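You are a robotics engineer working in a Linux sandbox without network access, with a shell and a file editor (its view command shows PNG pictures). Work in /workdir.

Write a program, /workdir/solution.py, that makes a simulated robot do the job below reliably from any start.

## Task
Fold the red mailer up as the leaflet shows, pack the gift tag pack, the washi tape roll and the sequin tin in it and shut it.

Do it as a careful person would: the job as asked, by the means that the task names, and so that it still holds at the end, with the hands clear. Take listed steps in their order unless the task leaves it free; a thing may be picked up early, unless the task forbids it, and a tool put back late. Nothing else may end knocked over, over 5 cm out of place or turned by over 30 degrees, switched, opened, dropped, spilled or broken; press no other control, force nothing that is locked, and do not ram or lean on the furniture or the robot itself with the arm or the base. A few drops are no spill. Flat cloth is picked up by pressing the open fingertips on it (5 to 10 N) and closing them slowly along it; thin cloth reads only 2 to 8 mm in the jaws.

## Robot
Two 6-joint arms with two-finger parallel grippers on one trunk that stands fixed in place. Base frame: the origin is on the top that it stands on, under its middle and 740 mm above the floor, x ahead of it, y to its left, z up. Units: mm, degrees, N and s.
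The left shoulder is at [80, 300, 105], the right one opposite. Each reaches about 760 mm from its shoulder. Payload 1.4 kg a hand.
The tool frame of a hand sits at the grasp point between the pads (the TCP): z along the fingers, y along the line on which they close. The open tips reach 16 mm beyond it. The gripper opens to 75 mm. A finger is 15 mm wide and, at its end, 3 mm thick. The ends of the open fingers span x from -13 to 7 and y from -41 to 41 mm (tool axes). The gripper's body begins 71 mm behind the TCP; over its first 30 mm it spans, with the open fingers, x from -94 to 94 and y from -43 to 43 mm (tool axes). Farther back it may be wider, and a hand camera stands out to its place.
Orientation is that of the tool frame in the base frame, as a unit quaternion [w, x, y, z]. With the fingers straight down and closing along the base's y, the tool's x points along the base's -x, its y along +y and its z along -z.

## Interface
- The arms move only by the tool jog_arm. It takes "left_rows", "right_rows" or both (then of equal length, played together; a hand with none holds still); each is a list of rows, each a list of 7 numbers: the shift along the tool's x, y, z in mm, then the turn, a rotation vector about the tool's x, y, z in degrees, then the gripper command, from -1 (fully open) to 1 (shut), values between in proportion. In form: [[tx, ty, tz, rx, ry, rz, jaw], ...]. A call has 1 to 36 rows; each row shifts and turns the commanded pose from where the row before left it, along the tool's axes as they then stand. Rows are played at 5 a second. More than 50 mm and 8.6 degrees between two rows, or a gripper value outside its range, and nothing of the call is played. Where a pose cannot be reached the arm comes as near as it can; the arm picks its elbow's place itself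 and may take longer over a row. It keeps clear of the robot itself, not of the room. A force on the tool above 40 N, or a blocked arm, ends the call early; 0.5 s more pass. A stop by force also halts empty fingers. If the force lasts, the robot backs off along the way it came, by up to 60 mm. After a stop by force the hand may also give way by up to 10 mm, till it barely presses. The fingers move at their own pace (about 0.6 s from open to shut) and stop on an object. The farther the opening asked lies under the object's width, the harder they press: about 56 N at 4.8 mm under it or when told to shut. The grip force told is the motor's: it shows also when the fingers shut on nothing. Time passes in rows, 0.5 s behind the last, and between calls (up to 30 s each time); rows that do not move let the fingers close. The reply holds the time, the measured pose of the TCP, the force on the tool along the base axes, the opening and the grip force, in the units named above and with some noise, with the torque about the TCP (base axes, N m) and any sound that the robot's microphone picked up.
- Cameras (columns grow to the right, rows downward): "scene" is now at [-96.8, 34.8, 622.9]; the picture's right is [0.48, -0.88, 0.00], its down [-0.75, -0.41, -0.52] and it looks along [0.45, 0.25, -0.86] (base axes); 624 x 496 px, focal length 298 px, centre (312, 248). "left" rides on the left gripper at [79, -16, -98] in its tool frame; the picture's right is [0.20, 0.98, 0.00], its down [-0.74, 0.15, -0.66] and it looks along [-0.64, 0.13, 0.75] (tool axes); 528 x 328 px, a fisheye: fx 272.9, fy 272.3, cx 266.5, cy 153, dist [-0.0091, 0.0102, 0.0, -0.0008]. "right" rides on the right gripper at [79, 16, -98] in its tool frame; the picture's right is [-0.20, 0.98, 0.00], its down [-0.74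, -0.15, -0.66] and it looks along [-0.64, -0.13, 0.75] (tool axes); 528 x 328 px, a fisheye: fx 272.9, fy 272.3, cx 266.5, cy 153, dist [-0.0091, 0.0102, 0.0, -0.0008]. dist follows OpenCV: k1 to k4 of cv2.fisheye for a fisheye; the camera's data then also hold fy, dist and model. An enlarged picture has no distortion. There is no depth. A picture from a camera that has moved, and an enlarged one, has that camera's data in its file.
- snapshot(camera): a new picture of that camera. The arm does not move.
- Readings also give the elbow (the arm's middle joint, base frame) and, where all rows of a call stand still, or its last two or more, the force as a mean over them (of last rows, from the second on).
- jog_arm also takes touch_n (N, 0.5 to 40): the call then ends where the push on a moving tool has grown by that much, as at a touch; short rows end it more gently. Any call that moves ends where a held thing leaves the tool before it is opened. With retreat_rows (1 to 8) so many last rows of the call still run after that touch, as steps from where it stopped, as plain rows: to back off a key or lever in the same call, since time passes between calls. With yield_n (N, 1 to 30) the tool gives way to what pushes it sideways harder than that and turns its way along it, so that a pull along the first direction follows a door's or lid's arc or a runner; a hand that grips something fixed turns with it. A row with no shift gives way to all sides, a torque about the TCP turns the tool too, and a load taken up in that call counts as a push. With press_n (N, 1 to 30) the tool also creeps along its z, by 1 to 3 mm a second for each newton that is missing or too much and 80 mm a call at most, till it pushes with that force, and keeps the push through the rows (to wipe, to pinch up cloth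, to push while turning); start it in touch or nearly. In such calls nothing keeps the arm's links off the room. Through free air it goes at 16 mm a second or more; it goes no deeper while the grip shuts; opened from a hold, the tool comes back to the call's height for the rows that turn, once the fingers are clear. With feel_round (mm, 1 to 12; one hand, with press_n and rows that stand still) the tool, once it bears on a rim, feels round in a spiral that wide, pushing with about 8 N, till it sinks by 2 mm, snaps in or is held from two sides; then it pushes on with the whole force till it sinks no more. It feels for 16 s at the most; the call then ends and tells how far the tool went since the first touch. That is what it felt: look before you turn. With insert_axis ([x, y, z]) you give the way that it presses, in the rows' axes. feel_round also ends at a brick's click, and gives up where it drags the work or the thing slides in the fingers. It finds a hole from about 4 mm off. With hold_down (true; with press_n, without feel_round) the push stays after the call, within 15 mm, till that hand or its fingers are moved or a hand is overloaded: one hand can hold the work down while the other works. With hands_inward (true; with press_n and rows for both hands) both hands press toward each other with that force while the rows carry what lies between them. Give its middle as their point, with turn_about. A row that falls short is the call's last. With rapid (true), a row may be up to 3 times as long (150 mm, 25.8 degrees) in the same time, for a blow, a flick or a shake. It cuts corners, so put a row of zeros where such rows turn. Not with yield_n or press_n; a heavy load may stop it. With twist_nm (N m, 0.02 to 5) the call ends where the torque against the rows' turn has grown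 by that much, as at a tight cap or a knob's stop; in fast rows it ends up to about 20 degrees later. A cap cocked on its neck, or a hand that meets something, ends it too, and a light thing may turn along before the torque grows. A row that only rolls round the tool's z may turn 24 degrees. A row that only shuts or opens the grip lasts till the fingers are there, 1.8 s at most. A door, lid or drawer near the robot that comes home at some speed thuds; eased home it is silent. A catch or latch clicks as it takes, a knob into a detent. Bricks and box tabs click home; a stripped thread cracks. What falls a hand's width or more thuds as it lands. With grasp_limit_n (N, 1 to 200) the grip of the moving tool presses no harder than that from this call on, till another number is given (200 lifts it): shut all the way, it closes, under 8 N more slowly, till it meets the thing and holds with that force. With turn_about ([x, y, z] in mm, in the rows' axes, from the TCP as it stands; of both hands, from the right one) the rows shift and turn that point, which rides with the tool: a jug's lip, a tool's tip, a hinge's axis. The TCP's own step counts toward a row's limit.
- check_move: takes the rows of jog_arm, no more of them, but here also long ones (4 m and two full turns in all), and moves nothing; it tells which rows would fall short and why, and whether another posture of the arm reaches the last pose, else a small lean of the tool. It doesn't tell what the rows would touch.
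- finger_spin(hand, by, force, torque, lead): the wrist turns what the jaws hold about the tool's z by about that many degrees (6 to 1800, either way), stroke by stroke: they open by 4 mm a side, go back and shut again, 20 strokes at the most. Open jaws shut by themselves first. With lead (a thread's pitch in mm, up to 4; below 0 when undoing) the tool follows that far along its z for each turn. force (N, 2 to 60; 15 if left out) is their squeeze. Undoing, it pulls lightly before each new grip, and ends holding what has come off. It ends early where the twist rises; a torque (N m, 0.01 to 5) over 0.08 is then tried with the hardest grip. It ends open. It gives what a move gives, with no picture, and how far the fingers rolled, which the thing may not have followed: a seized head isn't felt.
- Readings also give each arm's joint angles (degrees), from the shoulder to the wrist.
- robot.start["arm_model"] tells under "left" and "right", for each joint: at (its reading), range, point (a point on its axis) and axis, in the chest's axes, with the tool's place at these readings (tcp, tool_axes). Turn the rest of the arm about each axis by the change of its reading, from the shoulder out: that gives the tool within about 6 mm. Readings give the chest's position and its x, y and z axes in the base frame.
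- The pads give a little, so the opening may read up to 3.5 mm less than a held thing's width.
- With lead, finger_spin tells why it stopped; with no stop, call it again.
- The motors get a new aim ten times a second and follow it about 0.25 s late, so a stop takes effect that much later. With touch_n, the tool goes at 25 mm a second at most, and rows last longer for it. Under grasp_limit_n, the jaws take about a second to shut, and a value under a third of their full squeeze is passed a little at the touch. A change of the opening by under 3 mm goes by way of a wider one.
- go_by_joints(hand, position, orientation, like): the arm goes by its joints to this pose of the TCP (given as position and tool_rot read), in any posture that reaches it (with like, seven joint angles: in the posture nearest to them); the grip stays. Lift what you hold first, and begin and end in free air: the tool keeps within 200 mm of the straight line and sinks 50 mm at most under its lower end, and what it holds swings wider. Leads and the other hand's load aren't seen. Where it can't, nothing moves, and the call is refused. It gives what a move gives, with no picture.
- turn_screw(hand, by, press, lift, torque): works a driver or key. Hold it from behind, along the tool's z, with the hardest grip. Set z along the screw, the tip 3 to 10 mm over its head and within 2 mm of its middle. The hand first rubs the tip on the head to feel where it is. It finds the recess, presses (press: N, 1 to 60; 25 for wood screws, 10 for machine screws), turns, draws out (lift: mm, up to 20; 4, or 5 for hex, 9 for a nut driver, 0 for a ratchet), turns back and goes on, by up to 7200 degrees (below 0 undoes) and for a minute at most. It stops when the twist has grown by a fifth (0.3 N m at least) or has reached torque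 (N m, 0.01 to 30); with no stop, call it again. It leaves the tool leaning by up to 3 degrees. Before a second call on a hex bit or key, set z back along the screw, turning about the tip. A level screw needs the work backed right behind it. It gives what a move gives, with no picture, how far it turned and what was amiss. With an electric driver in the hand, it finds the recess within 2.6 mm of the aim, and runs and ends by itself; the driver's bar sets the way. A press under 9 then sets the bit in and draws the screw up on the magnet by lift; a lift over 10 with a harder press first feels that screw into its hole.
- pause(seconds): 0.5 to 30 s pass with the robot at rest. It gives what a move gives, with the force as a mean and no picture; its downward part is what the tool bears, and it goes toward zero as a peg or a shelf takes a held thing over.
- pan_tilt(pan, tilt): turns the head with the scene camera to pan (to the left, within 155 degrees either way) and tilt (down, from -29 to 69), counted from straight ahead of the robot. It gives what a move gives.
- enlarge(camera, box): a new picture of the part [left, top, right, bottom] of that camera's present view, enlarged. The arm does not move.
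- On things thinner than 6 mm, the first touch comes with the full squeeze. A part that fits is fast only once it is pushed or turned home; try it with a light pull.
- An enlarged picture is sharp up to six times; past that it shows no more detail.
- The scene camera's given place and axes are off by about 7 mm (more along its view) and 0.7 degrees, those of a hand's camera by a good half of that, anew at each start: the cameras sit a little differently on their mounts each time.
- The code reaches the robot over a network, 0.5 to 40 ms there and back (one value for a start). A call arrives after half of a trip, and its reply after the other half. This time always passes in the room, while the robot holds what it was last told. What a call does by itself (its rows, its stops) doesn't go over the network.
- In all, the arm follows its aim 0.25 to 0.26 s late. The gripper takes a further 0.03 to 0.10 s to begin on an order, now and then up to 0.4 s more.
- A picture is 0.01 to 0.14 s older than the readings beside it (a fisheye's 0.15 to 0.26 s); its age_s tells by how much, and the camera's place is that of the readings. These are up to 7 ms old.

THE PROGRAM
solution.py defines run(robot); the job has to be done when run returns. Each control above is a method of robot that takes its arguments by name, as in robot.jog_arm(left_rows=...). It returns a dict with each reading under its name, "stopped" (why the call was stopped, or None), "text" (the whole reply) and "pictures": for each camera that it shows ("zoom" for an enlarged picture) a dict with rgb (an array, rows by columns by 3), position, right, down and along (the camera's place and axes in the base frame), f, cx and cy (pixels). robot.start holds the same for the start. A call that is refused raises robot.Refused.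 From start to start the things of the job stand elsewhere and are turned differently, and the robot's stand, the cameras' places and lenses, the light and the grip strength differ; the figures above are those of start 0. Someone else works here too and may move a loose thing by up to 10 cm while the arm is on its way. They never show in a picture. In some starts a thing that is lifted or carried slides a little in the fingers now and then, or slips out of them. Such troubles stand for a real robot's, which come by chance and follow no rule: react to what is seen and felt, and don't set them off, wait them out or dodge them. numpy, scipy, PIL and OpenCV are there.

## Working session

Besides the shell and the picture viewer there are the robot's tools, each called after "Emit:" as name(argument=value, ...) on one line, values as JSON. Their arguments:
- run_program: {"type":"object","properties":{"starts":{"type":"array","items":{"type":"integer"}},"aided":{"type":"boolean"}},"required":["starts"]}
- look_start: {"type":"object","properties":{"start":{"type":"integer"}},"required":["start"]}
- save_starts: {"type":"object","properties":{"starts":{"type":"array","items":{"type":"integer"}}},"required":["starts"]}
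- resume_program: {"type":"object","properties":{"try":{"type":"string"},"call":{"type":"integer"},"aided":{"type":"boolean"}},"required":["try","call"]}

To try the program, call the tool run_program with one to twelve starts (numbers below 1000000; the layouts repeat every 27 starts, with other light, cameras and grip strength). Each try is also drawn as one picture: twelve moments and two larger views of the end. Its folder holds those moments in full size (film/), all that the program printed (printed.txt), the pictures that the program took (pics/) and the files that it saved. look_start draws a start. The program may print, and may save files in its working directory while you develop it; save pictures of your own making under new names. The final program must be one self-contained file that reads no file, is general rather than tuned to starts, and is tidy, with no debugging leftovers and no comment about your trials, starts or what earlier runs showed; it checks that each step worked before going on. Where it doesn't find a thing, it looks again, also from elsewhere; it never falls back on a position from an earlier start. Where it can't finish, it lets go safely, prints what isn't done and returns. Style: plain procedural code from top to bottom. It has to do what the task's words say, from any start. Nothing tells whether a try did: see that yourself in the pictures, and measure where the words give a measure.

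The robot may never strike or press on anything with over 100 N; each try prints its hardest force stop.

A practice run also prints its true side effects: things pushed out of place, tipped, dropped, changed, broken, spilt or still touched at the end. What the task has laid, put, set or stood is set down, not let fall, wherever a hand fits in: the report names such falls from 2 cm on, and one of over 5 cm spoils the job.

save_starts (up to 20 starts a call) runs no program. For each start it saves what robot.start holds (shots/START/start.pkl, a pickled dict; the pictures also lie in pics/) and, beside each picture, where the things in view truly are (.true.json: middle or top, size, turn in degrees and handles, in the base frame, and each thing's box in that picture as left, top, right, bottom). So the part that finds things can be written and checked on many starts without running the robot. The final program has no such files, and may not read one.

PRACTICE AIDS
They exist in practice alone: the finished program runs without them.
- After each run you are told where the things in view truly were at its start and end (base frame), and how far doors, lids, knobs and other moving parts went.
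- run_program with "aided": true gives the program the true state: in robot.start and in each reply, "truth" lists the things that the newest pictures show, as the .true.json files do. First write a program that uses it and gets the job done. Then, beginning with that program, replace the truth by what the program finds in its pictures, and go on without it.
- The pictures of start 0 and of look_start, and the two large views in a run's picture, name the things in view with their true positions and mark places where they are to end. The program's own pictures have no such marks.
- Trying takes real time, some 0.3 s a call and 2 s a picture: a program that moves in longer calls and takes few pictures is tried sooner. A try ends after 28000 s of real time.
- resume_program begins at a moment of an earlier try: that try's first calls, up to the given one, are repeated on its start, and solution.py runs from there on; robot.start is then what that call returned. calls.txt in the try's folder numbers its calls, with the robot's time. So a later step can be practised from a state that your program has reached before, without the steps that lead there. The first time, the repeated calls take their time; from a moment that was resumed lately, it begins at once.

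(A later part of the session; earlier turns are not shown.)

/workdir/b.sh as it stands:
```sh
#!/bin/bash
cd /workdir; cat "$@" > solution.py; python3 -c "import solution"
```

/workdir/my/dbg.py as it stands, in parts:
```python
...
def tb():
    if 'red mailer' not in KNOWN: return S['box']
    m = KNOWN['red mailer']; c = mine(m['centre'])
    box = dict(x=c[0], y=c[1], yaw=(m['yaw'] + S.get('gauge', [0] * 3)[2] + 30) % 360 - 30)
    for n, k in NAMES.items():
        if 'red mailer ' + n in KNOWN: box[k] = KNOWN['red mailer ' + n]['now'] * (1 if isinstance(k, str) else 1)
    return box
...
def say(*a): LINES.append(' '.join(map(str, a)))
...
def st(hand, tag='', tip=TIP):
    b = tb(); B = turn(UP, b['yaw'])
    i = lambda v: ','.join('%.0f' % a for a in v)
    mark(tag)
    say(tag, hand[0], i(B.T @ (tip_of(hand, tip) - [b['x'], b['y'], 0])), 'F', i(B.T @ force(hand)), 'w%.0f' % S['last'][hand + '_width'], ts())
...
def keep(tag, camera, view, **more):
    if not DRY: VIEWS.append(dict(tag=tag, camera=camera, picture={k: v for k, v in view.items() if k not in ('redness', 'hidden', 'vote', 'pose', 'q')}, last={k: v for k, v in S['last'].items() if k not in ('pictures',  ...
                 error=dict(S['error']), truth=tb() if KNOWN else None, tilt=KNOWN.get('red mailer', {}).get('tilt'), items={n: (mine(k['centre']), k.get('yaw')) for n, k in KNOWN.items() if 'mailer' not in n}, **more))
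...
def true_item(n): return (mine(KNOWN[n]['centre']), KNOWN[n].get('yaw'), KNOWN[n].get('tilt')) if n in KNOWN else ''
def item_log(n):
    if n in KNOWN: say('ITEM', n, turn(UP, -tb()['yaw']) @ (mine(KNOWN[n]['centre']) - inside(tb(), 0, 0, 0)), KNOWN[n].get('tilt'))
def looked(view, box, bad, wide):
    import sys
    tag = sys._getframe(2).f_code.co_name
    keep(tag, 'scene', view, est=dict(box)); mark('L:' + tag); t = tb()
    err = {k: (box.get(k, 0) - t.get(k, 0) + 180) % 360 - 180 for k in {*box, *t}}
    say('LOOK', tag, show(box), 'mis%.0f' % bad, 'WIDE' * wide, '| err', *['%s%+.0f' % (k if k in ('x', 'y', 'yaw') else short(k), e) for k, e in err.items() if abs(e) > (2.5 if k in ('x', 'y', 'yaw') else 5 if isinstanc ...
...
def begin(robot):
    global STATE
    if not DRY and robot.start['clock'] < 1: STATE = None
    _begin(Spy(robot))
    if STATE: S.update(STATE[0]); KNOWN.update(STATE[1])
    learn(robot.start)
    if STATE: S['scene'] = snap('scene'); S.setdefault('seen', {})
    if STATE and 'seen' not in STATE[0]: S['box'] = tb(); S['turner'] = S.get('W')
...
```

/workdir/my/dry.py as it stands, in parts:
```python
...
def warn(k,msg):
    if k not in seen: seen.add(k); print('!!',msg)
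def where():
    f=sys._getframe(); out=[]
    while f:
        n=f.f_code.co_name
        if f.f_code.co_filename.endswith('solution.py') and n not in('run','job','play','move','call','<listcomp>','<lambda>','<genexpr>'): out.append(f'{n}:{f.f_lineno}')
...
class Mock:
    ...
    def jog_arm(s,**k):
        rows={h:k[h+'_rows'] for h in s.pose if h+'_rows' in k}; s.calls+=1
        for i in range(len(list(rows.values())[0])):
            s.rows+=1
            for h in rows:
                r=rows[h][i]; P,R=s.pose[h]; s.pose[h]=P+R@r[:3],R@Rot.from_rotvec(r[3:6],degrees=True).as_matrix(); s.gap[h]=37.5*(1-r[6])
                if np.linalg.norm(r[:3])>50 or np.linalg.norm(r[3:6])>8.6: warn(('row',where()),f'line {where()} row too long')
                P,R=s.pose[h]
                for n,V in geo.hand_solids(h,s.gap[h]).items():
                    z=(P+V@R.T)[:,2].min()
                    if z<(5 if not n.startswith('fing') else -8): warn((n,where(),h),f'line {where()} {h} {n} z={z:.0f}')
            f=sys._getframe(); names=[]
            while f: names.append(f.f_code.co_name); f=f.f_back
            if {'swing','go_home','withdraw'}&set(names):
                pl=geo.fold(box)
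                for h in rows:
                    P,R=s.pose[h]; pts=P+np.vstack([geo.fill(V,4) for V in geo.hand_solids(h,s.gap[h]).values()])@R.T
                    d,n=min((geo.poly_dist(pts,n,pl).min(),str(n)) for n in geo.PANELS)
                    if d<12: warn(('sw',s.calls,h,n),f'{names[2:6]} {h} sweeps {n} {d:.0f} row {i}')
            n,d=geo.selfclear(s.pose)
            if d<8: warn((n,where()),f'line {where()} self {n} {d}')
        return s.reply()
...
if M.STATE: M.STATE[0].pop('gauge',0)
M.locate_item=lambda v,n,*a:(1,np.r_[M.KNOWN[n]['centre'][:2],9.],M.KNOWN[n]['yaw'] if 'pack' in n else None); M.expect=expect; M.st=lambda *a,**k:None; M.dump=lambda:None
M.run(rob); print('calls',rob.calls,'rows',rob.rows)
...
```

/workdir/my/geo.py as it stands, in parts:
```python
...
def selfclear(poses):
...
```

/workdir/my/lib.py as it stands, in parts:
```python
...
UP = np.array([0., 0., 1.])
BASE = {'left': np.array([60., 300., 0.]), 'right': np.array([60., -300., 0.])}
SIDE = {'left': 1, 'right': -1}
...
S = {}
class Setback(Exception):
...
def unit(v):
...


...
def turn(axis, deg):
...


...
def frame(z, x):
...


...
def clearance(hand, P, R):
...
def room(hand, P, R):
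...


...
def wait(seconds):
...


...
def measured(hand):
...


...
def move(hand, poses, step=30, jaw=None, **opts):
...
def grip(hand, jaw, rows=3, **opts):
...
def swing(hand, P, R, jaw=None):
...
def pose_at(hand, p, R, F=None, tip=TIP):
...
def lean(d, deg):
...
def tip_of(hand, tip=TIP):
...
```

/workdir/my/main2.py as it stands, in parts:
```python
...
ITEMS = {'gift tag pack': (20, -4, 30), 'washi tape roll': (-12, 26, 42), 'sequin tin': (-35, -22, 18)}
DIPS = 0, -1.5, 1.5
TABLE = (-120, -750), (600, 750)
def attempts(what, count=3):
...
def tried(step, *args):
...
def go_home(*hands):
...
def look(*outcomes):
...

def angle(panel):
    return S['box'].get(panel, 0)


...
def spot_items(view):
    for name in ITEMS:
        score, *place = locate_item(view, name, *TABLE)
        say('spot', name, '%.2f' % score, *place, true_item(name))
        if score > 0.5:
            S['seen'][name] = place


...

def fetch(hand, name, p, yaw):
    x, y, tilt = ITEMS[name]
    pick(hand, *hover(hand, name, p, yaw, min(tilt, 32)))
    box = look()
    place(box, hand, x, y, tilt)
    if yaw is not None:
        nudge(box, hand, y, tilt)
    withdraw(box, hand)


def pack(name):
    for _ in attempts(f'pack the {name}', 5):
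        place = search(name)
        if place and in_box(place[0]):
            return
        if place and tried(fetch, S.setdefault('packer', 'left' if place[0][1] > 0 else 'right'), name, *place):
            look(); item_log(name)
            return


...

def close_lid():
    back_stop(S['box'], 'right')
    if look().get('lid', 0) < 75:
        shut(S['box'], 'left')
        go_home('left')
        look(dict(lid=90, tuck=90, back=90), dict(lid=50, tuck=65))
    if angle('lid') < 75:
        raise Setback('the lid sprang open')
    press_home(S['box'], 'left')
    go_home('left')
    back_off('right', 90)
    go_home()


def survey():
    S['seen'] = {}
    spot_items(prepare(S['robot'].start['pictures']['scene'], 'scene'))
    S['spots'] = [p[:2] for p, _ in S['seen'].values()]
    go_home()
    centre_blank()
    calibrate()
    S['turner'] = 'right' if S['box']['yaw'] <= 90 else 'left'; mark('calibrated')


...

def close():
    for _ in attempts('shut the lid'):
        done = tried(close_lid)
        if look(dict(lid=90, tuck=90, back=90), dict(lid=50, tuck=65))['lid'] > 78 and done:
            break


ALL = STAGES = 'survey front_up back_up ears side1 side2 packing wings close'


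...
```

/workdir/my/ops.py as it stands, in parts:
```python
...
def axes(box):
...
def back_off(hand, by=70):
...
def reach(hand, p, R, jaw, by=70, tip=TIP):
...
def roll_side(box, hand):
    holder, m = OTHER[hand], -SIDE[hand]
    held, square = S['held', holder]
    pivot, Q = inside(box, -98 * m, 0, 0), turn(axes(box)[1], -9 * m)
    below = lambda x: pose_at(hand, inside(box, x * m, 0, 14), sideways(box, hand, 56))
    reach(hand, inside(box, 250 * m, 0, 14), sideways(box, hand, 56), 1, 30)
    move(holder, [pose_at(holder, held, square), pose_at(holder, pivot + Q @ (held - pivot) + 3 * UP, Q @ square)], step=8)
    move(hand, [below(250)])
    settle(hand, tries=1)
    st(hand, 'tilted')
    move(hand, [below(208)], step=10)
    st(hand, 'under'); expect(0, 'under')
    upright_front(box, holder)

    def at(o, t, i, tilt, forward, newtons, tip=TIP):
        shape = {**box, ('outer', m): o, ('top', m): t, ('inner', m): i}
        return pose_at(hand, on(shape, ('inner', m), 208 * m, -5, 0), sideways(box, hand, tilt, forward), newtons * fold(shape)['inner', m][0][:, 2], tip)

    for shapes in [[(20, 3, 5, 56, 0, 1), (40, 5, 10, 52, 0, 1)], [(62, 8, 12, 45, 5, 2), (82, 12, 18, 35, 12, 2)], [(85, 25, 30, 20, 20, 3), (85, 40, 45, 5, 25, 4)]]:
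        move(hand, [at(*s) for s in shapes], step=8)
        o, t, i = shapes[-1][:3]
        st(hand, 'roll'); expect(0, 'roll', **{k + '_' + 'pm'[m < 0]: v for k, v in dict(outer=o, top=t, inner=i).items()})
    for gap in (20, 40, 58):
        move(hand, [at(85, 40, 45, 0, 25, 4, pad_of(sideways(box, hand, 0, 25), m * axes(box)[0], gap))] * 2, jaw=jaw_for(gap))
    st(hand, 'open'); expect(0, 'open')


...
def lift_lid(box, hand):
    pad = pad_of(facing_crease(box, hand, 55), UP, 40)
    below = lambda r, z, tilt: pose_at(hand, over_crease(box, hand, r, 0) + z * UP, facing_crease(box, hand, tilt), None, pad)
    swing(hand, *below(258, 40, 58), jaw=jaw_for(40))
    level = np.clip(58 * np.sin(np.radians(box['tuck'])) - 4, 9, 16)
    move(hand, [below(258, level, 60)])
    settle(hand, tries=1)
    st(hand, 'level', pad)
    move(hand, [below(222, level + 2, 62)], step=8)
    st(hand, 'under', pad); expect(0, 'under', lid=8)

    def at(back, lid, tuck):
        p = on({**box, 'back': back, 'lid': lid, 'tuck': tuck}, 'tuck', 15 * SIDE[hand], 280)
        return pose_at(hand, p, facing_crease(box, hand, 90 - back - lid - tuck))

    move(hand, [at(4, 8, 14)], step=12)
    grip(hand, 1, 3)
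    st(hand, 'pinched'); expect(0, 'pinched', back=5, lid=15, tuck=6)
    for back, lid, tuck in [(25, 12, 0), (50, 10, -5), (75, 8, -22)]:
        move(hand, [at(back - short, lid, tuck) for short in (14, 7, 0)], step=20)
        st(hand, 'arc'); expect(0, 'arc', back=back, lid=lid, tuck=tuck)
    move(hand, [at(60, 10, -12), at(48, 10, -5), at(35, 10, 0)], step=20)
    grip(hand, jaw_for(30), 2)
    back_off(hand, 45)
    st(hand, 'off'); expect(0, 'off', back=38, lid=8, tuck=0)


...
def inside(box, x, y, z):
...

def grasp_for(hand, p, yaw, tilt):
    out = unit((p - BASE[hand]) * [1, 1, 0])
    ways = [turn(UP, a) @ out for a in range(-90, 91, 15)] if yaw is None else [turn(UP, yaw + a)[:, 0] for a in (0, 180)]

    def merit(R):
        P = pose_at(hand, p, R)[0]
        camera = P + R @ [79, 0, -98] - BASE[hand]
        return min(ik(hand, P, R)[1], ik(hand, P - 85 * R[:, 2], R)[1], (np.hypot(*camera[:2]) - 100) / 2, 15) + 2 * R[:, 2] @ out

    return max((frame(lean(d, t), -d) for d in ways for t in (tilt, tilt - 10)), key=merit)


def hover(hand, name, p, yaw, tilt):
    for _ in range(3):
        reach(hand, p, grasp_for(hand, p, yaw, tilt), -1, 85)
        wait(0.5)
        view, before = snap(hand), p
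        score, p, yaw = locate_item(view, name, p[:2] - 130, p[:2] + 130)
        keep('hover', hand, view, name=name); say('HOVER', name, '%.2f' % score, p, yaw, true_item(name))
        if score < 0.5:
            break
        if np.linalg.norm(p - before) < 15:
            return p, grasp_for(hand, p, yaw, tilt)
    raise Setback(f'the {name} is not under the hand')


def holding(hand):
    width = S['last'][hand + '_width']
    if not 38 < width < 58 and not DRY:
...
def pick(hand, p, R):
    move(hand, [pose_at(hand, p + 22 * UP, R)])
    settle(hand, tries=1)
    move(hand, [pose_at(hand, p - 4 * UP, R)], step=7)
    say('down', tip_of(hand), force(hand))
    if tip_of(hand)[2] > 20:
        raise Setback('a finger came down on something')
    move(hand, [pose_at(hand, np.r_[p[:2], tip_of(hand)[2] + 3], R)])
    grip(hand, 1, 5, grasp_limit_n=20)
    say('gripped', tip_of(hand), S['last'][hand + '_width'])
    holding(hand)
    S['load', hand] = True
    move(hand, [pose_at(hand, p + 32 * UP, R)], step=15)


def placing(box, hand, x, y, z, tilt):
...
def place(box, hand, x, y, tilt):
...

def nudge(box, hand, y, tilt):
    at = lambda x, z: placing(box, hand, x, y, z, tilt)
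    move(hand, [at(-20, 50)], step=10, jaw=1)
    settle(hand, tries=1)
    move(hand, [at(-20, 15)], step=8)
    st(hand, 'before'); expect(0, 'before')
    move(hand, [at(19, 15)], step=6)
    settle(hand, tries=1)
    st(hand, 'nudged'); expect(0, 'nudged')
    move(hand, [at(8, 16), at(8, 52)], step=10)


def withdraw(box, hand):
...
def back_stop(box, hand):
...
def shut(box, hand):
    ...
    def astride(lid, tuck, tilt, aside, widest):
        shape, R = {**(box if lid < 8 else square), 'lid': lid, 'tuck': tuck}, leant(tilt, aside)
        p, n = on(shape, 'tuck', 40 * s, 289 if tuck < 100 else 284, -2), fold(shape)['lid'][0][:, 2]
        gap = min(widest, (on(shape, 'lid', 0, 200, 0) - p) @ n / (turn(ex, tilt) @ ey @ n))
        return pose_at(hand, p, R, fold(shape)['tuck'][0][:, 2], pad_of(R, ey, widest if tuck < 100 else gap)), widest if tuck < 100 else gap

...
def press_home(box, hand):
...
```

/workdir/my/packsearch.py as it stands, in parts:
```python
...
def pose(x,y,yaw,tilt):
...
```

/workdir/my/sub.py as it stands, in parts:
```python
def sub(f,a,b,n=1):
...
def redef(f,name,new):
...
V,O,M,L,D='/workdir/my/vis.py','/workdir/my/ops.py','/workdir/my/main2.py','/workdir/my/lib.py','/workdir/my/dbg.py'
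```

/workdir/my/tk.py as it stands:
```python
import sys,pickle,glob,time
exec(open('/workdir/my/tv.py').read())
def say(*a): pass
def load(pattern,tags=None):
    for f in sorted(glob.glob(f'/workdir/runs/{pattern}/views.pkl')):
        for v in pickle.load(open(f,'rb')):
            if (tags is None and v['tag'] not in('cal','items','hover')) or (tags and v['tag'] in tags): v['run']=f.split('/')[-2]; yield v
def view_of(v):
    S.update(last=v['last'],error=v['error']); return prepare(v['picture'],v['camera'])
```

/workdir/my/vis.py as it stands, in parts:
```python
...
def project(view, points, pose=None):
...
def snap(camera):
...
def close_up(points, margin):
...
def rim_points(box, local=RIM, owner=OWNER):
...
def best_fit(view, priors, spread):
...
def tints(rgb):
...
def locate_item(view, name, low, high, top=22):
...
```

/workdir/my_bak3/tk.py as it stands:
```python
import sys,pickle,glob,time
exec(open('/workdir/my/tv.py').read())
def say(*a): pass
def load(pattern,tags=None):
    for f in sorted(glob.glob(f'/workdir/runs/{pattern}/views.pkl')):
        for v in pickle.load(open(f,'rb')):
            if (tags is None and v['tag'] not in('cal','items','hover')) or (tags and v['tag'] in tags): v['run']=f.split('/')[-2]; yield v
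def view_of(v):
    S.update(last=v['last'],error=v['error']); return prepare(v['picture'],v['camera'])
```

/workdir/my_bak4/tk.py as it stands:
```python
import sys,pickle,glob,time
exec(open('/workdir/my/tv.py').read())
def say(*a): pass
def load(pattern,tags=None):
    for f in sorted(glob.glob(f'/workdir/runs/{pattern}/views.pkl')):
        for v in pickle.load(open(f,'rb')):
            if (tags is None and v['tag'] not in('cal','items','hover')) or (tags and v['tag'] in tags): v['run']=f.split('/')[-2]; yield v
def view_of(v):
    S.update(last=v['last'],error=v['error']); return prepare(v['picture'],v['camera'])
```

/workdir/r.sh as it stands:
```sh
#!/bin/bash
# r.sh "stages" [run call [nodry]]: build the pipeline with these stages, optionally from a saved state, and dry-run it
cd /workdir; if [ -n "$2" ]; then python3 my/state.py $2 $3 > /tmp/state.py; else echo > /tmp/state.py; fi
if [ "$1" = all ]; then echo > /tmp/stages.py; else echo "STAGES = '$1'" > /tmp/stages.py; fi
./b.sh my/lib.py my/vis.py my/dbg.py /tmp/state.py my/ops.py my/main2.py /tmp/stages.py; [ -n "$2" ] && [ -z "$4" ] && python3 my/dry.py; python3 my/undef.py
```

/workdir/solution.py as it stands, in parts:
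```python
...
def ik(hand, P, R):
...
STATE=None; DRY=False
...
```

```bash
cd /workdir; cat my/tv.py; cat > /tmp/t2.py <<'EOF'
exec(open('/workdir/my/tk.py').read())
ims=[]
for v in load('07[89]*',['hover']):
    view=view_of(v); p=v['items'][v['name']][0]
    out=[]
    for r in (34,46):
        ring=np.array([p*[1,1,0]+6*UP+r*turn(UP,a)[:,0] for a in range(0,360,15)])
        u,w=np.clip(project(view,ring),0,[527,327]).astype(int).T
        t=tints(view['rgb'])[w,u]
        out.append(np.round(np.percentile(t[:,1],[20,50,80]),2))
    table=tints(view['rgb'])[5:60].reshape(-1,3)
    print(v['run'],v['name'],p[2],[list(o) for o in out],np.round(np.median(table[:,1]),2))
    if len(ims)<9 and np.random.rand()<0.15: ims.append(view['rgb'])
from PIL import Image
ims=ims[:6]
Image.fromarray(np.vstack([np.hstack(ims[:3]),np.hstack(ims[3:6])])).save('/workdir/my/o.png')
EOF
python3 /tmp/t2.py | sed 's/np.float32//g' | awk 'NR%4==0'
```

```text
import sys,json,glob,time
exec(open('/workdir/my/lib.py').read()); exec(open('/workdir/my/vis.py').read())
from PIL import Image
class Rb: pass
def overlay(view,box,k=1):
    im=view['rgb'].copy(); im[view['hidden']]=im[view['hidden']]//2+np.array([0,0,100],'u1')
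    im=cv2.resize(im,None,fx=k,fy=k)
    _,_,uv,_=visible_rim(view,box)
    for p in uv: cv2.circle(im,tuple(int((v+.5)*k*4) for v in p),4,(0,255,0),-1,shift=2)
    return im
def sheet(ims,cols,size=(624,496)):
    ims=[cv2.resize(i,size,interpolation=cv2.INTER_AREA) for i in ims]
    while len(ims)%cols: ims.append(0*ims[0])
    Image.fromarray(np.vstack([np.hstack(ims[i:i+cols]) for i in range(0,len(ims),cols)])).save('/workdir/my/o.png')
078_start18 gift tag pack 14.0 [[np.float64(-0.36), np.float64(0.28), np.float64(0.33)], [np.float64(-0.49), np.float64(-0.43), np.float64(0.26)]] 0.06
078_start18 sequin tin 14.0 [[np.float64(-0.51), np.float64(-0.47), np.float64(-0.05)], [np.float64(-0.52), np.float64(-0.51), np.float64(-0.47)]] 0.18
078_start19 washi tape roll 14.0 [[np.float64(-0.53), np.float64(-0.49), np.float64(0.01)], [np.float64(-0.57), np.float64(-0.54), np.float64(-0.5)]] 0.13
078_start20 gift tag pack 14.0 [[np.float64(-0.31), np.float64(0.23), np.float64(0.34)], [np.float64(-0.46), np.float64(-0.42), np.float64(-0.14)]] 0.21
078_start20 sequin tin 14.0 [[np.float64(-0.46), np.float64(-0.41), np.float64(-0.19)], [np.float64(-0.49), np.float64(-0.47), np.float64(-0.44)]] -0.44
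078_start21 sequin tin 14.0 [[np.float64(-0.42), np.float64(-0.39), np.float64(-0.24)], [np.float64(-0.45), np.float64(-0.42), np.float64(-0.4)]] 0.28
078_start22 sequin tin 14.0 [[np.float64(-0.5), np.float64(-0.48), np.float64(-0.3)], [np.float64(-0.53), np.float64(-0.49), np.float64(-0.26)]] -0.45
079_start27 gift tag pack 14.0 [[np.float64(-0.34), np.float64(0.15), np.float64(0.38)], [np.float64(-0.41), np.float64(-0.38), np.float64(0.28)]] 0.19
079_start28 gift tag pack 14.0 [[np.float64(-0.41), np.float64(0.14), np.float64(0.27)], [np.float64(-0.51), np.float64(-0.48), np.float64(0.02)]] 0.16
079_start38 gift tag pack 14.0 [[np.float64(-0.38), np.float64(0.2), np.float64(0.35)], [np.float64(-0.45), np.float64(-0.42), np.float64(0.05)]] 0.22
079_start40 gift tag pack 14.0 [[np.float64(-0.38), np.float64(0.35), np.float64(0.37)], [np.float64(-0.44), np.float64(-0.39), np.float64(0.13)]] 0.22
079_start40 gift tag pack 14.0 [[np.float64(-0.28), np.float64(0.33), np.float64(0.38)], [np.float64(-0.41), np.float64(-0.38), np.float64(0.37)]] 0.13
079_start42 gift tag pack 14.0 [[np.float64(-0.48), np.float64(-0.2), np.float64(0.23)], [np.float64(-0.53), np.float64(-0.5), np.float64(-0.36)]] 0.14
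079_start42 washi tape roll 24.0 [[np.float64(0.14), np.float64(0.2), np.float64(0.36)], [np.float64(0.15), np.float64(0.16), np.float64(0.23)]] 0.16
079_start46 gift tag pack 14.0 [[np.float64(-0.36), np.float64(0.25), np.float64(0.34)], [np.float64(-0.44), np.float64(-0.38), np.float64(0.23)]] 0.08
079_start46 sequin tin 14.0 [[np.float64(-0.47), np.float64(-0.45), np.float64(-0.12)], [np.float64(-0.51), np.float64(-0.49), np.float64(-0.47)]] 0.21
079_start50 washi tape roll 24.0 [[np.float64(0.17), np.float64(0.24), np.float64(0.34)], [np.float64(0.15), np.float64(0.18), np.float64(0.24)]] 0.2
079_start50 washi tape roll 24.0 [[np.float64(0.18), np.float64(0.22), np.float64(0.39)], [np.float64(0.15), np.float64(0.18), np.float64(0.25)]] 0.2
079_start51 washi tape roll 14.0 [[np.float64(-0.49), np.float64(-0.46), np.float64(0.02)], [np.float64(-0.52), np.float64(-0.49), np.float64(-0.36)]] 0.18
```

View /workdir/my/o.png

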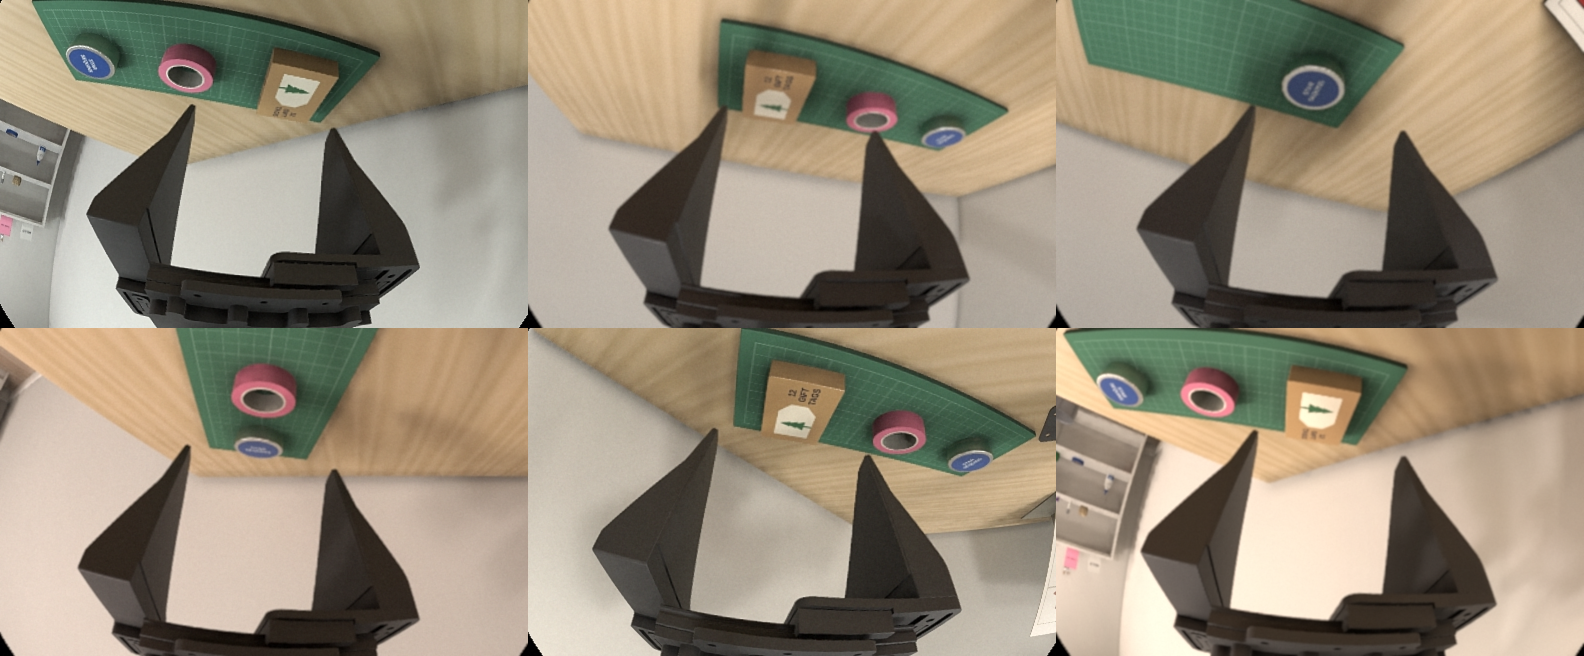

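```bash
cd /workdir; cat > /tmp/ed3.py <<'EOF'
exec(open('/workdir/my/sub.py').read())
open(V,'a').write('''

def on_board(view, p):
    ring = project(view, [p + 48 * turn(UP, a)[:, 0] for a in range(0, 360, 15)])
    return (map_coordinates(tints(view['rgb'])[..., 1], ring.T[::-1]) < -0.2).mean() > 0.4


def items_around(view, p):
    found = {}
    for name in S['to pack']:
        score, at, yaw = locate_item(view, name, p[:2] - 130, p[:2] + 130)
        if score > 0.5 and not on_board(view, at):
            score, at, yaw = locate_item(view, name, at[:2] - 21, at[:2] + 21, 16)
        say('HOVER', name, '%.2f' % score, at, yaw, true_item(name))
        if score > 0.5:
            found[name] = at, yaw
    return found
''')
redef(O,'grasp_for','''
def finger_room(p, R, other):
    at, yaw = S['seen'][other]
    fingers = np.array([p + side * R[:, 1] + along * unit(R[:, 2] * [1, 1, 0]) for side in (40, -40) for along in (-20, -6, 8)])
    offset = abs((fingers - at) @ turn(UP, yaw or 0))[:, :2]
    return np.linalg.norm(offset, axis=1).min() - 25 if yaw is None else np.linalg.norm(np.maximum(offset - [40, 25], 0), axis=1).min()


def grasp_for(hand, p, yaw, tilt):
    out = unit((p - BASE[hand]) * [1, 1, 0])
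    ways = [turn(UP, a) @ out for a in range(-90, 91, 15)] if yaw is None else [turn(UP, yaw + a)[:, 0] for a in (0, 180)]

    def merit(R):
        P = pose_at(hand, p, R)[0]
        gaps = [finger_room(p, R, other) for other in S['seen'] if yaw is None]
        return min(room(hand, P, R), room(hand, P - 85 * R[:, 2], R), 15, *gaps) + 2 * R[:, 2] @ out

    return max((frame(lean(d, t), -d) for d in ways for t in (tilt, tilt - 10)), key=merit)
''')
redef(O,'hover','''
def hover(hand, name, p, yaw, tilt):
    for _ in range(3):
        reach(hand, p, grasp_for(hand, p, yaw, tilt), -1, 85)
        wait(0.5)
        view, before = snap(hand), p
        S['seen'].update(items_around(view, p))
        keep('hover', hand, view, name=name)
        if name not in S['seen']:
            break
        p, yaw = S['seen'].pop(name)
        R = grasp_for(hand, p, yaw, tilt)
        if np.linalg.norm(p - before) < 15 and R[:, 0] @ S['cmd'][hand][1][:, 0] > 0.9:
            return p, R
    raise Setback(f'the {name} is not under the hand')
''')
sub(O,"if tip_of(hand)[2] > 20:","if tip_of(hand)[2] > p[2] + 11:")
sub(O,'''def nudge(box''','''def set_aside(box, hand, name):
    spots = [inside(box, -SIDE[hand] * x, y, 3) for x, y in [(215, 20), (160, 20), (165, -60)]]
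    p = max(spots, key=lambda p: min([110, *(np.linalg.norm(p - at) for at, _ in S['seen'].values())]))
    R = placing(box, hand, 0, 0, 0, 27)[1]
    swing(hand, *pose_at(hand, p + 40 * UP, R))
    holding(hand)
    move(hand, [pose_at(hand, p - 2 * UP, R)], step=7)
    del S['load', hand]
    grip(hand, -1, grasp_limit_n=200)
    move(hand, [pose_at(hand, p + 50 * UP, R)])
    S['seen'][name] = p, None


def nudge(box''')
redef(M,'fetch','''
def fetch(hand, name, p, yaw):
    x, y, tilt = ITEMS[name]
    p, R = hover(hand, name, p, yaw, min(tilt, 32))
    for other in [other for other in S['seen'] if yaw is not None and finger_room(p, R, other) < 7]:
        pick(hand, *hover(hand, other, *S['seen'].pop(other), 30)) if False else None
''')
redef(M,'fetch','''
def fetch(hand, name, p, yaw):
    x, y, tilt = ITEMS[name]
    p, R, yaw = hover(hand, name, p, yaw, min(tilt, 32))
    for other in [other for other in S['seen'] if yaw is not None and finger_room(p, R, other) < 7]:
        pick(hand, *hover(hand, other, *S['seen'].pop(other), 30)[:2])
        set_aside(S['box'], hand, other)
        p, R, yaw = hover(hand, name, *S['seen'].pop(name, (p, yaw)), min(tilt, 32))
    pick(hand, p, R)
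    box = look()
    place(box, hand, x, y, tilt)
    if yaw is not None:
        nudge(box, hand, y, tilt)
    withdraw(box, hand)
''')
sub(O,"            return p, R\n    raise Setback(f'the {name} is not under","            return p, R, yaw\n    raise Setback(f'the {name} is not under")
sub(O,"    for _ in range(3):\n        reach(hand, p, grasp_for","    for _ in range(4):\n        reach(hand, p, grasp_for")
sub(M,"    for name in ITEMS:\n        score, *place","    for name in S['to pack']:\n        score, *place")
sub(M,"    for name in ITEMS:\n        pack(name)\n","    for name in ITEMS:\n        pack(name)\n        S['to pack'].remove(name)\n")
sub(M,"    S['seen'] = {}\n","    S['seen'], S['to pack'] = {}, list(ITEMS)\n")
sub(D,"S.setdefault('seen', {})","S.setdefault('seen', {}); S.setdefault('to pack', list(ITEMS))")
sub(M,"look(); item_log(name)\n","""look(); item_log(name)
            if not DRY: v = close_up(rim_points(S['box']), 25); c = inside(S['box'], 0, 0, 0); say('INBOX', name, locate_item(v, name, c[:2] - 100, c[:2] + 100, 19), true_item(name))
""")
# E, D
sub(M,"def angle(panel):","""def look_across(hand, *outcomes):
    box, way = S['box'], SIDE[hand] * axes(S['box'])[0]
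    swing(hand, *pose_at(hand, inside(box, 0, 10, 175) - 195 * way, frame(lean(way, 45), -way)), jaw=-1)
    wait(0.5)
    view = snap(hand)
    S['box'] = best_fit(view, [{**box, **outcome} for outcome in (*outcomes, {})], dict(x=3, y=3, yaw=1.5, back=3, lid=10, tuck=10))
    looked(view, S['box'], 0, 0, hand)
    return angle('back') + angle('lid')


def angle(panel):""")
sub(D,"def looked(view, box, bad, wide):","def looked(view, box, bad, wide, camera='scene'):")
sub(D,"keep(tag, 'scene', view, est=dict(box))","keep(tag, camera, view, est=dict(box)); tag += '*' * (camera != 'scene')")
redef(M,'close_lid','''
def lid_angle():
    look(*LID_STATES)
    return look_across('left', *LID_STATES)


def close_lid():
    back_stop(S['box'], 'right')
    look()
    if look_across('left') < 165:
        shut(S['box'], 'left')
        go_home('left')
        if lid_angle() < 165:
            raise Setback('the lid sprang open')
    press_home(S['box'], 'left')
    go_home('left')
    back_off('right', 90)
    go_home('right')
''')
redef(M,'close','''
def close():
    for _ in attempts('shut the lid', 4):
        pressed = tried(close_lid)
        fully = lid_angle() > 174
        go_home()
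        if pressed and fully:
            return
''')
sub(M,"DIPS = 0","LID_STATES = dict(lid=90, tuck=90, back=90), dict(lid=50, tuck=65), dict(lid=20, tuck=55)\nDIPS = 0")
sub(O,"289 if tuck < 100 else 284, -2)","283 if lid < 30 else 287 if tuck < 100 else 284, -2)")
sub(O,"""tuck=tuck)
    for lid, tilt, gap in [(70""","""tuck=tuck)
        if tuck == 72 and measured(hand)[0][2] > pose[0][2] + 24:
            raise Setback('the finger missed the tuck flap')
    for lid, tilt, gap in [(70""")
# F
sub(O,"""    for gap in (20, 40, 58):
        move(hand, [at(85, 40, 45, 0, 25, 4""","""    for newtons in (7, 0):
        if abs((tip_of(hand) - inside(box, 0, 0, 0)) @ axes(box)[0]) < 85:
            break
        if not newtons:
            raise Setback('the side wall does not roll over')
        move(hand, [at(82, 12, 18, 35, 12, 2), at(85, 25, 30, 20, 20, newtons), at(85, 40, 45, 5, 25, newtons)], step=8); st(hand, 'again')
    for gap in (20, 40, 58):
        move(hand, [at(85, 40, 45, 0, 25, 4""")
EOF
python3 /tmp/ed3.py; grep -h "^roll" runs/07[89]*/lines.txt | awk 'NR%3==0' | cut -c1-40 | tr '\n' ';'; echo; grep -h -A2 "^over l" runs/07[789]*/lines.txt | grep -v "w+1[2-9]\|^--" | head -0; for f in runs/07[89]*/lines.txt; do grep "^lower" $f | head -3 | tail -1 | cut -c1-90; done; grep -n -A12 "^under l" runs/079_start40/lines.txt | cut -c1-200 | tail -32
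```

```text
roll r 62,-13,78 F 1,0,3 w0 (273,5,270) ;roll l -63,-14,77 F -2,-2,2 w0 (276,-2,2;roll r 66,-7,78 F 1,-1,2 w0 (270,3,270) ;roll l -66,-18,77 F 0,1,2 w0 (277,-5,270;roll r 63,-6,81 F 2,-0,3 w0 (271,3,270) ;roll r 63,-10,79 F 2,-2,2 w0 (272,6,269);roll l -64,-18,75 F -2,-0,2 w0 (275,-4,2;roll r 63,-8,78 F 3,-1,2 w0 (271,3,269) ;roll l -66,-17,78 F -1,-1,2 w0 (277,-5,2;roll r 63,-14,77 F 1,-1,3 w0 (271,8,270);roll l -65,-12,77 F -3,0,1 w0 (276,-5,27;roll r 64,-8,78 F 2,-1,2 w0 (269,3,269) ;roll l -62,-17,78 F -1,-0,2 w0 (276,-2,2;roll r 64,-9,77 F 3,-1,2 w0 (271,4,270) ;roll l -65,-15,76 F -2,0,2 w0 (277,-3,27;roll r 64,-10,78 F 3,-2,4 w0 (271,4,270);roll r 60,-12,80 F 2,-1,2 w0 (270,4,271);roll r 68,-13,75 F 3,-2,2 w0 (273,5,270);roll l -64,-17,77 F -2,-0,2 w0 (278,-5,2;roll r 63,-9,78 F 2,-1,1 w0 (272,5,270) ;roll l -66,-16,77 F -3,-1,-0 w0 (277,-5,;roll r 63,-11,78 F 2,-1,1 w0 (272,5,270);roll l -64,-12,77 F -2,-1,2 w0 (275,-5,2;roll r 63,-9,79 F 2,-2,2 w0 (272,2,270) ;roll l -68,-13,76 F -3,-1,1 w0 (277,-5,2;roll r 61,-8,79 F 2,-1,1 w0 (270,4,270) ;roll l -95,-12,77 F -6,-1,5 w0 (277,-4,2;roll r 65,-9,76 F 2,-2,2 w0 (271,4,270) ;roll l -65,-16,76 F -1,0,2 w0 (276,-4,27;roll r 63,-10,77 F 2,-0,1 w0 (272,3,271);roll l -66,-15,75 F -2,-1,2 w0 (277,-3,2;roll r 63,-8,77 F 2,-0,1 w0 (272,4,270) ;roll l -64,-15,76 F -2,-0,1 w0 (277,-4,2;roll r 57,-13,72 F 3,-1,-2 w0 (276,3,270;roll r 63,-6,79 F 2,-1,2 w0 (272,1,270) ;roll l -63,-15,76 F -2,-1,2 w0 (276,-6,2;roll r 62,-8,78 F 3,-1,2 w0 (271,3,269) ;roll l -66,-17,77 F -3,-1,1 w0 (276,-4,2;
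lower l 41,-52,150 F 1,2,3 w60 (264,-12,251) F89 B91 L29 T87 w+92 w-93
lower l 40,-54,148 F -0,2,3 w60 (263,-14,249) F89 B91 L30 T85 w+92 w-91
lower l 39,-49,152 F 1,2,4 w60 (262,-12,251) F89 B91 L27 T88 w+92 w-93
lower l 41,-47,151 F 0,2,3 w60 (262,-13,251) F89 B91 L27 T90 w+93 w-92
lower l 41,-48,152 F 0,2,2 w60 (262,-15,250) F89 B91 L27 T88 w+92 w-93
lower l 40,-54,147 F 2,2,3 w60 (265,-13,252) F89 B91 L31 T86 w+93 w-92
lower l 43,-52,150 F 1,2,4 w60 (263,-12,249) F89 B91 L29 T86 w+92 w-93
lower l 40,-54,148 F 0,2,3 w60 (264,-12,251) F89 B91 L31 T86 w+94 w-92
lower l 40,-53,146 F 1,2,2 w60 (263,-12,251) F89 B91 L32 T86 w+93 w-93
lower l 39,-51,149 F 1,3,4 w60 (265,-14,252) F89 B91 L29 T87 w+93 w-93
lower l 46,-34,169 F -1,0,10 w60 (258,-8,249) F89 B91 L16 T56 w+92 w-93
lower l 41,-52,147 F 1,2,4 w60 (263,-11,251) F89 B91 L30 T87 w+92 w-94
lower l 39,-55,147 F 0,2,2 w60 (262,-13,250) F89 B91 L32 T85 w+92 w-94
134:under l -214,-2,12 F -1,1,-1 w0 (274,-6,270) F84 B86 fe-96 be-87 tilt8
135-upright r 39,-62,20 F 1,-0,17 w2 (277,-4,270) F89 B86 fe-96 be-87 o-8 t-5 i-4
136-roll l -179,-9,76 F -3,1,-2 w0 (277,-4,270) F89 B86 fe-96 be-87 o-37 t-8 i-7
137-roll l -98,-12,104 F -2,1,-2 w0 (277,-4,270) F89 B86 fe-96 be-89 o-87 t-6 i-5
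138-roll l -95,-12,77 F -6,-1,5 w0 (277,-4,270) F89 B86 fe-96 be-93 o-91 t-16 i-4
139-open l -123,-13,80 F -4,1,7 w58 (277,-4,270) F89 B86 fe-102 be-97 o-91 t-20 i-6
140-comb l -119,-12,78 F -8,-4,17 w57 (277,-4,270) F89 B86 fe-109 be-101 o-91 t-44
141-comb l -113,-11,69 F -6,-5,24 w49 (277,-4,270) F89 B86 fe-108 be-101 o-91 t-94
142-comb l -109,-10,67 F -9,-7,30 w40 (277,-4,270) F89 B86 fe-108 be-101 o-91 t-95
143-comb l -107,-11,64 F -8,-8,31 w32 (277,-4,270) F89 B86 fe-107 be-101 o-91 t-95 i--3
144-STOP stopped in row 1 (left hand): the force on the tool passed its limit at 40 N (the readings are from after the stop); the commanded pose is now the measured one []
145-SETBACK build_side stopped in row 1 (left hand): the force on the tool passed its limit at 40 N (the readings are from after the stop); the commanded pose is now the measured one
146-LOOK erect_side (276,-5,270) F104 B87 be-90 fe-90 o-44 t--23 i-61 mis0  | err F+21 i-+62 t--64
```

```bash
cd /workdir; sed -i 's/pose\[0\]\[2\] + 24/pose[0][2] + 14/' my/ops.py; python3 my/state.py 079_start27 | tr ';' '\n' | grep -E "calibrated|sideways|benched|ears|erected|packed|folded"; python3 my/state.py 079_start37 | tr ';' '\n' | grep -E "calibrated|sideways|benched"; python3 - <<'EOF'
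exec(open('/workdir/my/sub.py').read())
Y='/workdir/my/dry.py'
sub(Y,"            n,d=geo.selfclear(s.pose)\n","            for h in rows:\n                c=M.clearance(h,*s.pose[h])\n                if c<18: warn(('c',where(),h),f'line {where()} {h} clearance {c:.0f}')\n            n,d=geo.selfclear(s.pose)\n")
sub(Y,"M.locate_item=","M.on_board=lambda *a:True; M.best_fit=lambda *a:M.tb(); M.looked=lambda *a:None; M.locate_item=")
EOF
```

```text
 63 calibrated
 107 L:turn_blank sideways
 189 L:turn_blank benched
 225 L:ears
 255 free L:turn_in_ear ears
 335 L:erect_side erected
 411 packed
 465 L:wings folded
 63 calibrated
 95 L:turn_blank sideways
 227 L:turn_blank benched
```

```bash
cd /workdir; (./r.sh "front_up back_up ears side1 side2 packing wings close" 079_start27 63; echo ====; ./r.sh "front_up back_up ears" 079_start37 63; echo; echo ==== ; ./r.sh "packing" 079_start40 $(python3 my/state.py 079_start40 | tr ';' '\n' | grep erected | cut -d' ' -f2) ) 2>&1 | cut -c1-220
```

```text
!! line flip:882<tried:1515<raise_front:1621 left fing+1 z=-8
!! line flip:900<tried:1515<raise_front:1621 left fing-1 z=-17
!! line flip:902<tried:1515<raise_front:1621 left fing-1 z=-10
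!! line flip:882<tried:1515<raise_back:1646 right fing-1 z=-10
!! line flip:900<tried:1515<raise_back:1646 right fing+1 z=-14
!! line flip:902<tried:1515<raise_back:1646 right fing+1 z=-8
!! line swing:254<reach:832<fold_ear:980 left clearance 15
!! line swing:254<reach:832<fold_ear:980 right clearance 15
!! line roll_side:1039<build_side:1697<tried:1515 self l.body-r.body 7
!! ['play', 'go_home', 'build_side', 'tried'] right sweeps ('wing', 1) 12 row 4
!! ['play', 'swing', 'reach', 'hold_wall'] right sweeps ('top', 1) 12 row 18
!! ['play', 'go_home', 'build_side', 'tried'] left sweeps ('wing', -1) 12 row 4
UNREACH left 20 21 (array([ -6.4,  12.3,  81.7,  97.5, -43.8, 106.2]), np.float64(-9.450827054516125))
UNREACH left 0 5 (array([-10.6,  13.3,  77. ,  94.8, -43. , 100.6]), np.float64(-6.832954132658557))
UNREACH left 20 21 (array([ -6.4,  12.3,  81.7,  97.5, -43.8, 106.2]), np.float64(-9.450827054516125))
UNREACH left 0 16 (array([-11.6,  11.5,  83.7,  94.1, -39.3, 101.3]), np.float64(-6.055634729396473))
UNREACH left 20 21 (array([ -6.4,  12.3,  81.7,  97.5, -43.8, 106.2]), np.float64(-9.450827054516125))
UNREACH left 0 21 (array([ -6.1,  11. ,  83.2,  95.9, -41.8, 101.1]), np.float64(-7.912221426279444))
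done
calls 335 rows 2067
====
!! line flip:882<tried:1515<raise_front:1621 right fing-1 z=-8
!! line flip:900<tried:1515<raise_front:1621 right fing+1 z=-17
!! line flip:902<tried:1515<raise_front:1621 right fing+1 z=-10
!! line flip:882<tried:1515<raise_back:1646 left fing+1 z=-10
!! line flip:900<tried:1515<raise_back:1646 left fing-1 z=-14
!! line flip:902<tried:1515<raise_back:1646 left fing-1 z=-8
!! line swing:254<reach:832<fold_ear:980 left clearance 15
!! line swing:254<reach:832<fold_ear:980 right clearance 15
done
calls 140 rows 783

====
!! line swing:254<reach:832<hover:1220 left clearance 8
!! line pick:1242<fetch:1757<tried:1515 left clearance 3
!! line pick:1244<fetch:1757<tried:1515 left clearance -5
!! line pick:1248<fetch:1757<tried:1515 left clearance -6
!! line grip:242<pick:1249<fetch:1757 left clearance -6
!! line pick:1253<fetch:1757<tried:1515 left clearance -5
done
calls 47 rows 325
```

```bash
cd /workdir; cat > /tmp/t3.py <<'EOF'
import sys;sys.path.insert(0,'/workdir')
from solution import *
for n in ITEMS: print(n,STATE[1][n]['centre'],STATE[1][n]['yaw'])
hand='left'
p=np.r_[STATE[1]['gift tag pack']['centre'][:2],9]; yaw=STATE[1]['gift tag pack']['yaw']
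for a in (0,180):
  for t in (30,20,10,0):
    d=turn(UP,yaw+a)[:,0]; R=frame(lean(d,t),-d); P=pose_at(hand,p,R)[0]
    print(a,t,ik(hand,P,R),clearance(hand,P,R),ik(hand,P-85*R[:,2],R)[1],clearance(hand,P-85*R[:,2],R))
for yaw in (248,270):
 box=dict(x=268,y=-12,yaw=yaw)
 for rot in (0,15,30):
  for z in (120,145,170):
    o=[]
    for tilt in (35,45,55):
        way=turn(UP,rot)@axes(box)[0]; P,R=pose_at(hand,inside(box,0,10,z)-195*way,frame(lean(way,tilt),-way)); o.append(round(room(hand,P,R)))
    print(yaw,rot,z,o)
EOF
python3 /tmp/t3.py; grep -n "HOVER\|^down\|SETBACK" runs/079_start40/lines.txt | cut -c1-150 | tail -22
```

```text
gift tag pack [3.0, 486.0, 14.0] 107.0
washi tape roll [91.0, 508.0, 14.0] 104.0
sequin tin [178.0, 530.0, 14.0] 104.0
0 30 (array([107.1, -37.3, 155.6,  31.7,  -0. ,   0. ]), np.float64(19.37939349721978)) -16.35982923365807 29.483800719343954 -22.113214431417354
0 20 (array([107. , -24.9, 147.4,  37.6,  -0. ,   0. ]), np.float64(27.625679927159013)) -5.698086395785062 26.516391775277036 4.510792531564675
0 10 (array([107. , -13.5, 139.1,  44.4,  -0. ,   0. ]), np.float64(35.91600143305155)) 13.056268447413188 21.747608905060858 28.101073769544726
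0 0 (array([107. ,  -2.6, 130.8,  51.8,   0. ,   0. ]), np.float64(36.22012597668672)) 33.07223668122076 15.737630127792045 45.86729346838851
180 30 (array([ 107. ,    8.7,  122. ,   79.3,    0. , -180. ]), np.float64(-61.9743377643554)) 68.90325215577863 -61.97809279786489 91.64263106871061
180 20 (array([ 107. ,   -1.7,  130.1,   71.6,    0. , -180. ]), np.float64(-61.96805684499054)) 54.19702506285117 -61.97184395832318 83.36696107554866
180 10 (array([ 107. ,  -12.5,  138.4,   64.1,    0. , -180. ]), np.float64(-61.960605950702245)) 37.06282175198612 -61.96353619845155 66.71454390033682
180 0 (array([ 107. ,  -23.9,  146.6,   57.2,    0. , -180. ]), np.float64(-61.951515315564734)) 20.595657546702085 -61.951515315564734 42.23583982735198
248 0 120 [4, 0, -7]
248 0 145 [-2, -6, -13]
248 0 170 [-8, -12, -19]
248 15 120 [16, 14, 10]
248 15 145 [10, 8, 4]
248 15 170 [4, 3, -1]
248 30 120 [24, 21, 19]
248 30 145 [19, 20, 20]
248 30 170 [14, 15, 15]
270 0 120 [19, 19, 16]
270 0 145 [14, 13, 11]
270 0 170 [8, 8, 5]
270 15 120 [14, 9, 6]
270 15 145 [17, 13, 8]
270 15 170 [17, 18, 13]
270 30 120 [-3, -9, -17]
270 30 145 [3, -3, -10]
270 30 170 [7, 3, -3]
52:down r -14,98,55 F 3,6,5 w0 (263,77,181) F38 B58
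145:SETBACK build_side stopped in row 1 (left hand): the force on the tool passed its limit at 40 N (the readings are from after the stop); the comman
165:HOVER gift tag pack 0.89 [-11. 487.   9.] 108 (array([-10.2, 485.8,  14. ]), 107.0, 0)
166:down [-12.1 493.7  23. ] [-1.  -5.  21.7]
167:SETBACK fetch a finger came down on something
174:HOVER gift tag pack 0.90 [ 18. 498.   9.] 108 (array([ 19.6, 497.2,  14. ]), 107.0, 0)
175:down [ 19.5 506.6  23. ] [-1.4 -3.3 17.4]
176:SETBACK fetch a finger came down on something
183:HOVER gift tag pack 0.90 [ 21. 515.   9.] 106 (array([ 22.4, 513.2,  14. ]), 106.0, 0)
184:down [ 23.2 534.7  23.3] [-1.3 -3.8 15.8]
185:SETBACK fetch a finger came down on something
192:HOVER gift tag pack 0.90 [ 24. 535.   9.] 106 (array([ 26.1, 533.3,  14. ]), 105.0, 0)
193:down [ 25.6 552.5  24.6] [-0.9 -3.5 16.3]
194:SETBACK fetch a finger came down on something
201:HOVER gift tag pack 0.90 [ 27. 553.   9.] 104 (array([ 28.9, 550.3,  14. ]), 104.0, 0)
202:down [ 25.  572.8  26.6] [-0.2 -3.4 11.3]
203:SETBACK fetch a finger came down on something
```

```bash
cd /workdir; cat > /tmp/ed4.py <<'EOF'
exec(open('/workdir/my/sub.py').read())
sub(O,"along * unit(R[:, 2] * [1, 1, 0])","along * unit(R[:, 0] * [-1, -1, 0])")
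sub(O,"gaps = [finger_room(p, R, other) for other","gaps = [finger_room(p, R, other) - 8 for other")
sub(O,"R), 15, *gaps) + 2 * R[:, 2] @ out","R), 6, *gaps) + 2 * R[:, 2] @ out")
sub(O,"for t in (tilt, tilt - 10))","for t in (tilt, tilt - 10, tilt - 20))")
sub(M,"box, way = S['box'], SIDE[hand] * axes(S['box'])[0]","box, way = S['box'], SIDE[hand] * turn(UP, 20 * SIDE[hand]) @ axes(S['box'])[0]")
sub(M,"inside(box, 0, 10, 175)","inside(box, 0, 10, 165)")
EOF
python3 /tmp/ed4.py; (./r.sh "packing wings close" 079_start27 335;  echo ==== ; ./r.sh "packing" 079_start40 $(python3 my/state.py 079_start40 | tr ';' '\n' | grep erected | cut -d' ' -f2) ) 2>&1 | cut -c1-220; sed -n 158,166p runs/079_start40/lines.txt | cut -c1-200
```

```text
done
calls 126 rows 868
====
!! line pick:1244<fetch:1757<tried:1515 left clearance 17
!! line pick:1248<fetch:1757<tried:1515 left clearance 13
!! line grip:242<pick:1249<fetch:1757 left clearance 13
!! line pick:1253<fetch:1757<tried:1515 left clearance 15
done
calls 47 rows 322
comb l -86,-27,28 F 1,0,3 w32 (284,-11,264) F89 B87 fe-93 be-90 o-90 t-98 i-56
squeeze l -95,-27,28 F 3,-0,3 w9 (286,-9,266) F86 B87
HEARD click, click
drag l -95,-26,20 F -1,-2,12 w10 (286,-9,266) F86 B87
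eased l -95,-26,7 F 1,-0,3 w14 (286,-9,266) F86 B87
done l -101,-62,76 F -1,-0,-2 w36 (284,-8,268) F86 B87
LOOK erect_side (284,-8,268) F86 B87 mis365  | err w--17
HOVER gift tag pack 0.89 [-11. 487.   9.] 108 (array([-10.2, 485.8,  14. ]), 107.0, 0)
down [-12.1 493.7  23. ] [-1.  -5.  21.7]
```

```bash
cd /workdir; ./r.sh all; cat > my/sum.py <<'EOF'
import sys,glob,re
for f in sorted(glob.glob(f'/workdir/runs/{sys.argv[1]}*/lines.txt')):
    L=open(f).read().split('\n'); d=f.split('/')[-2]
    n=sum(l[0].isdigit() for l in open(f.replace('lines','calls')))
    print('##',d,n,'calls')
    for i,l in enumerate(L):
        if re.match(sys.argv[2] if len(sys.argv)>2 else 'SETBACK|NOT DONE|UNREACH|STOP None|again|LOOK.*WIDE',l): print('  ',i,l[:170])
EOF
```

```text
(no output)
```

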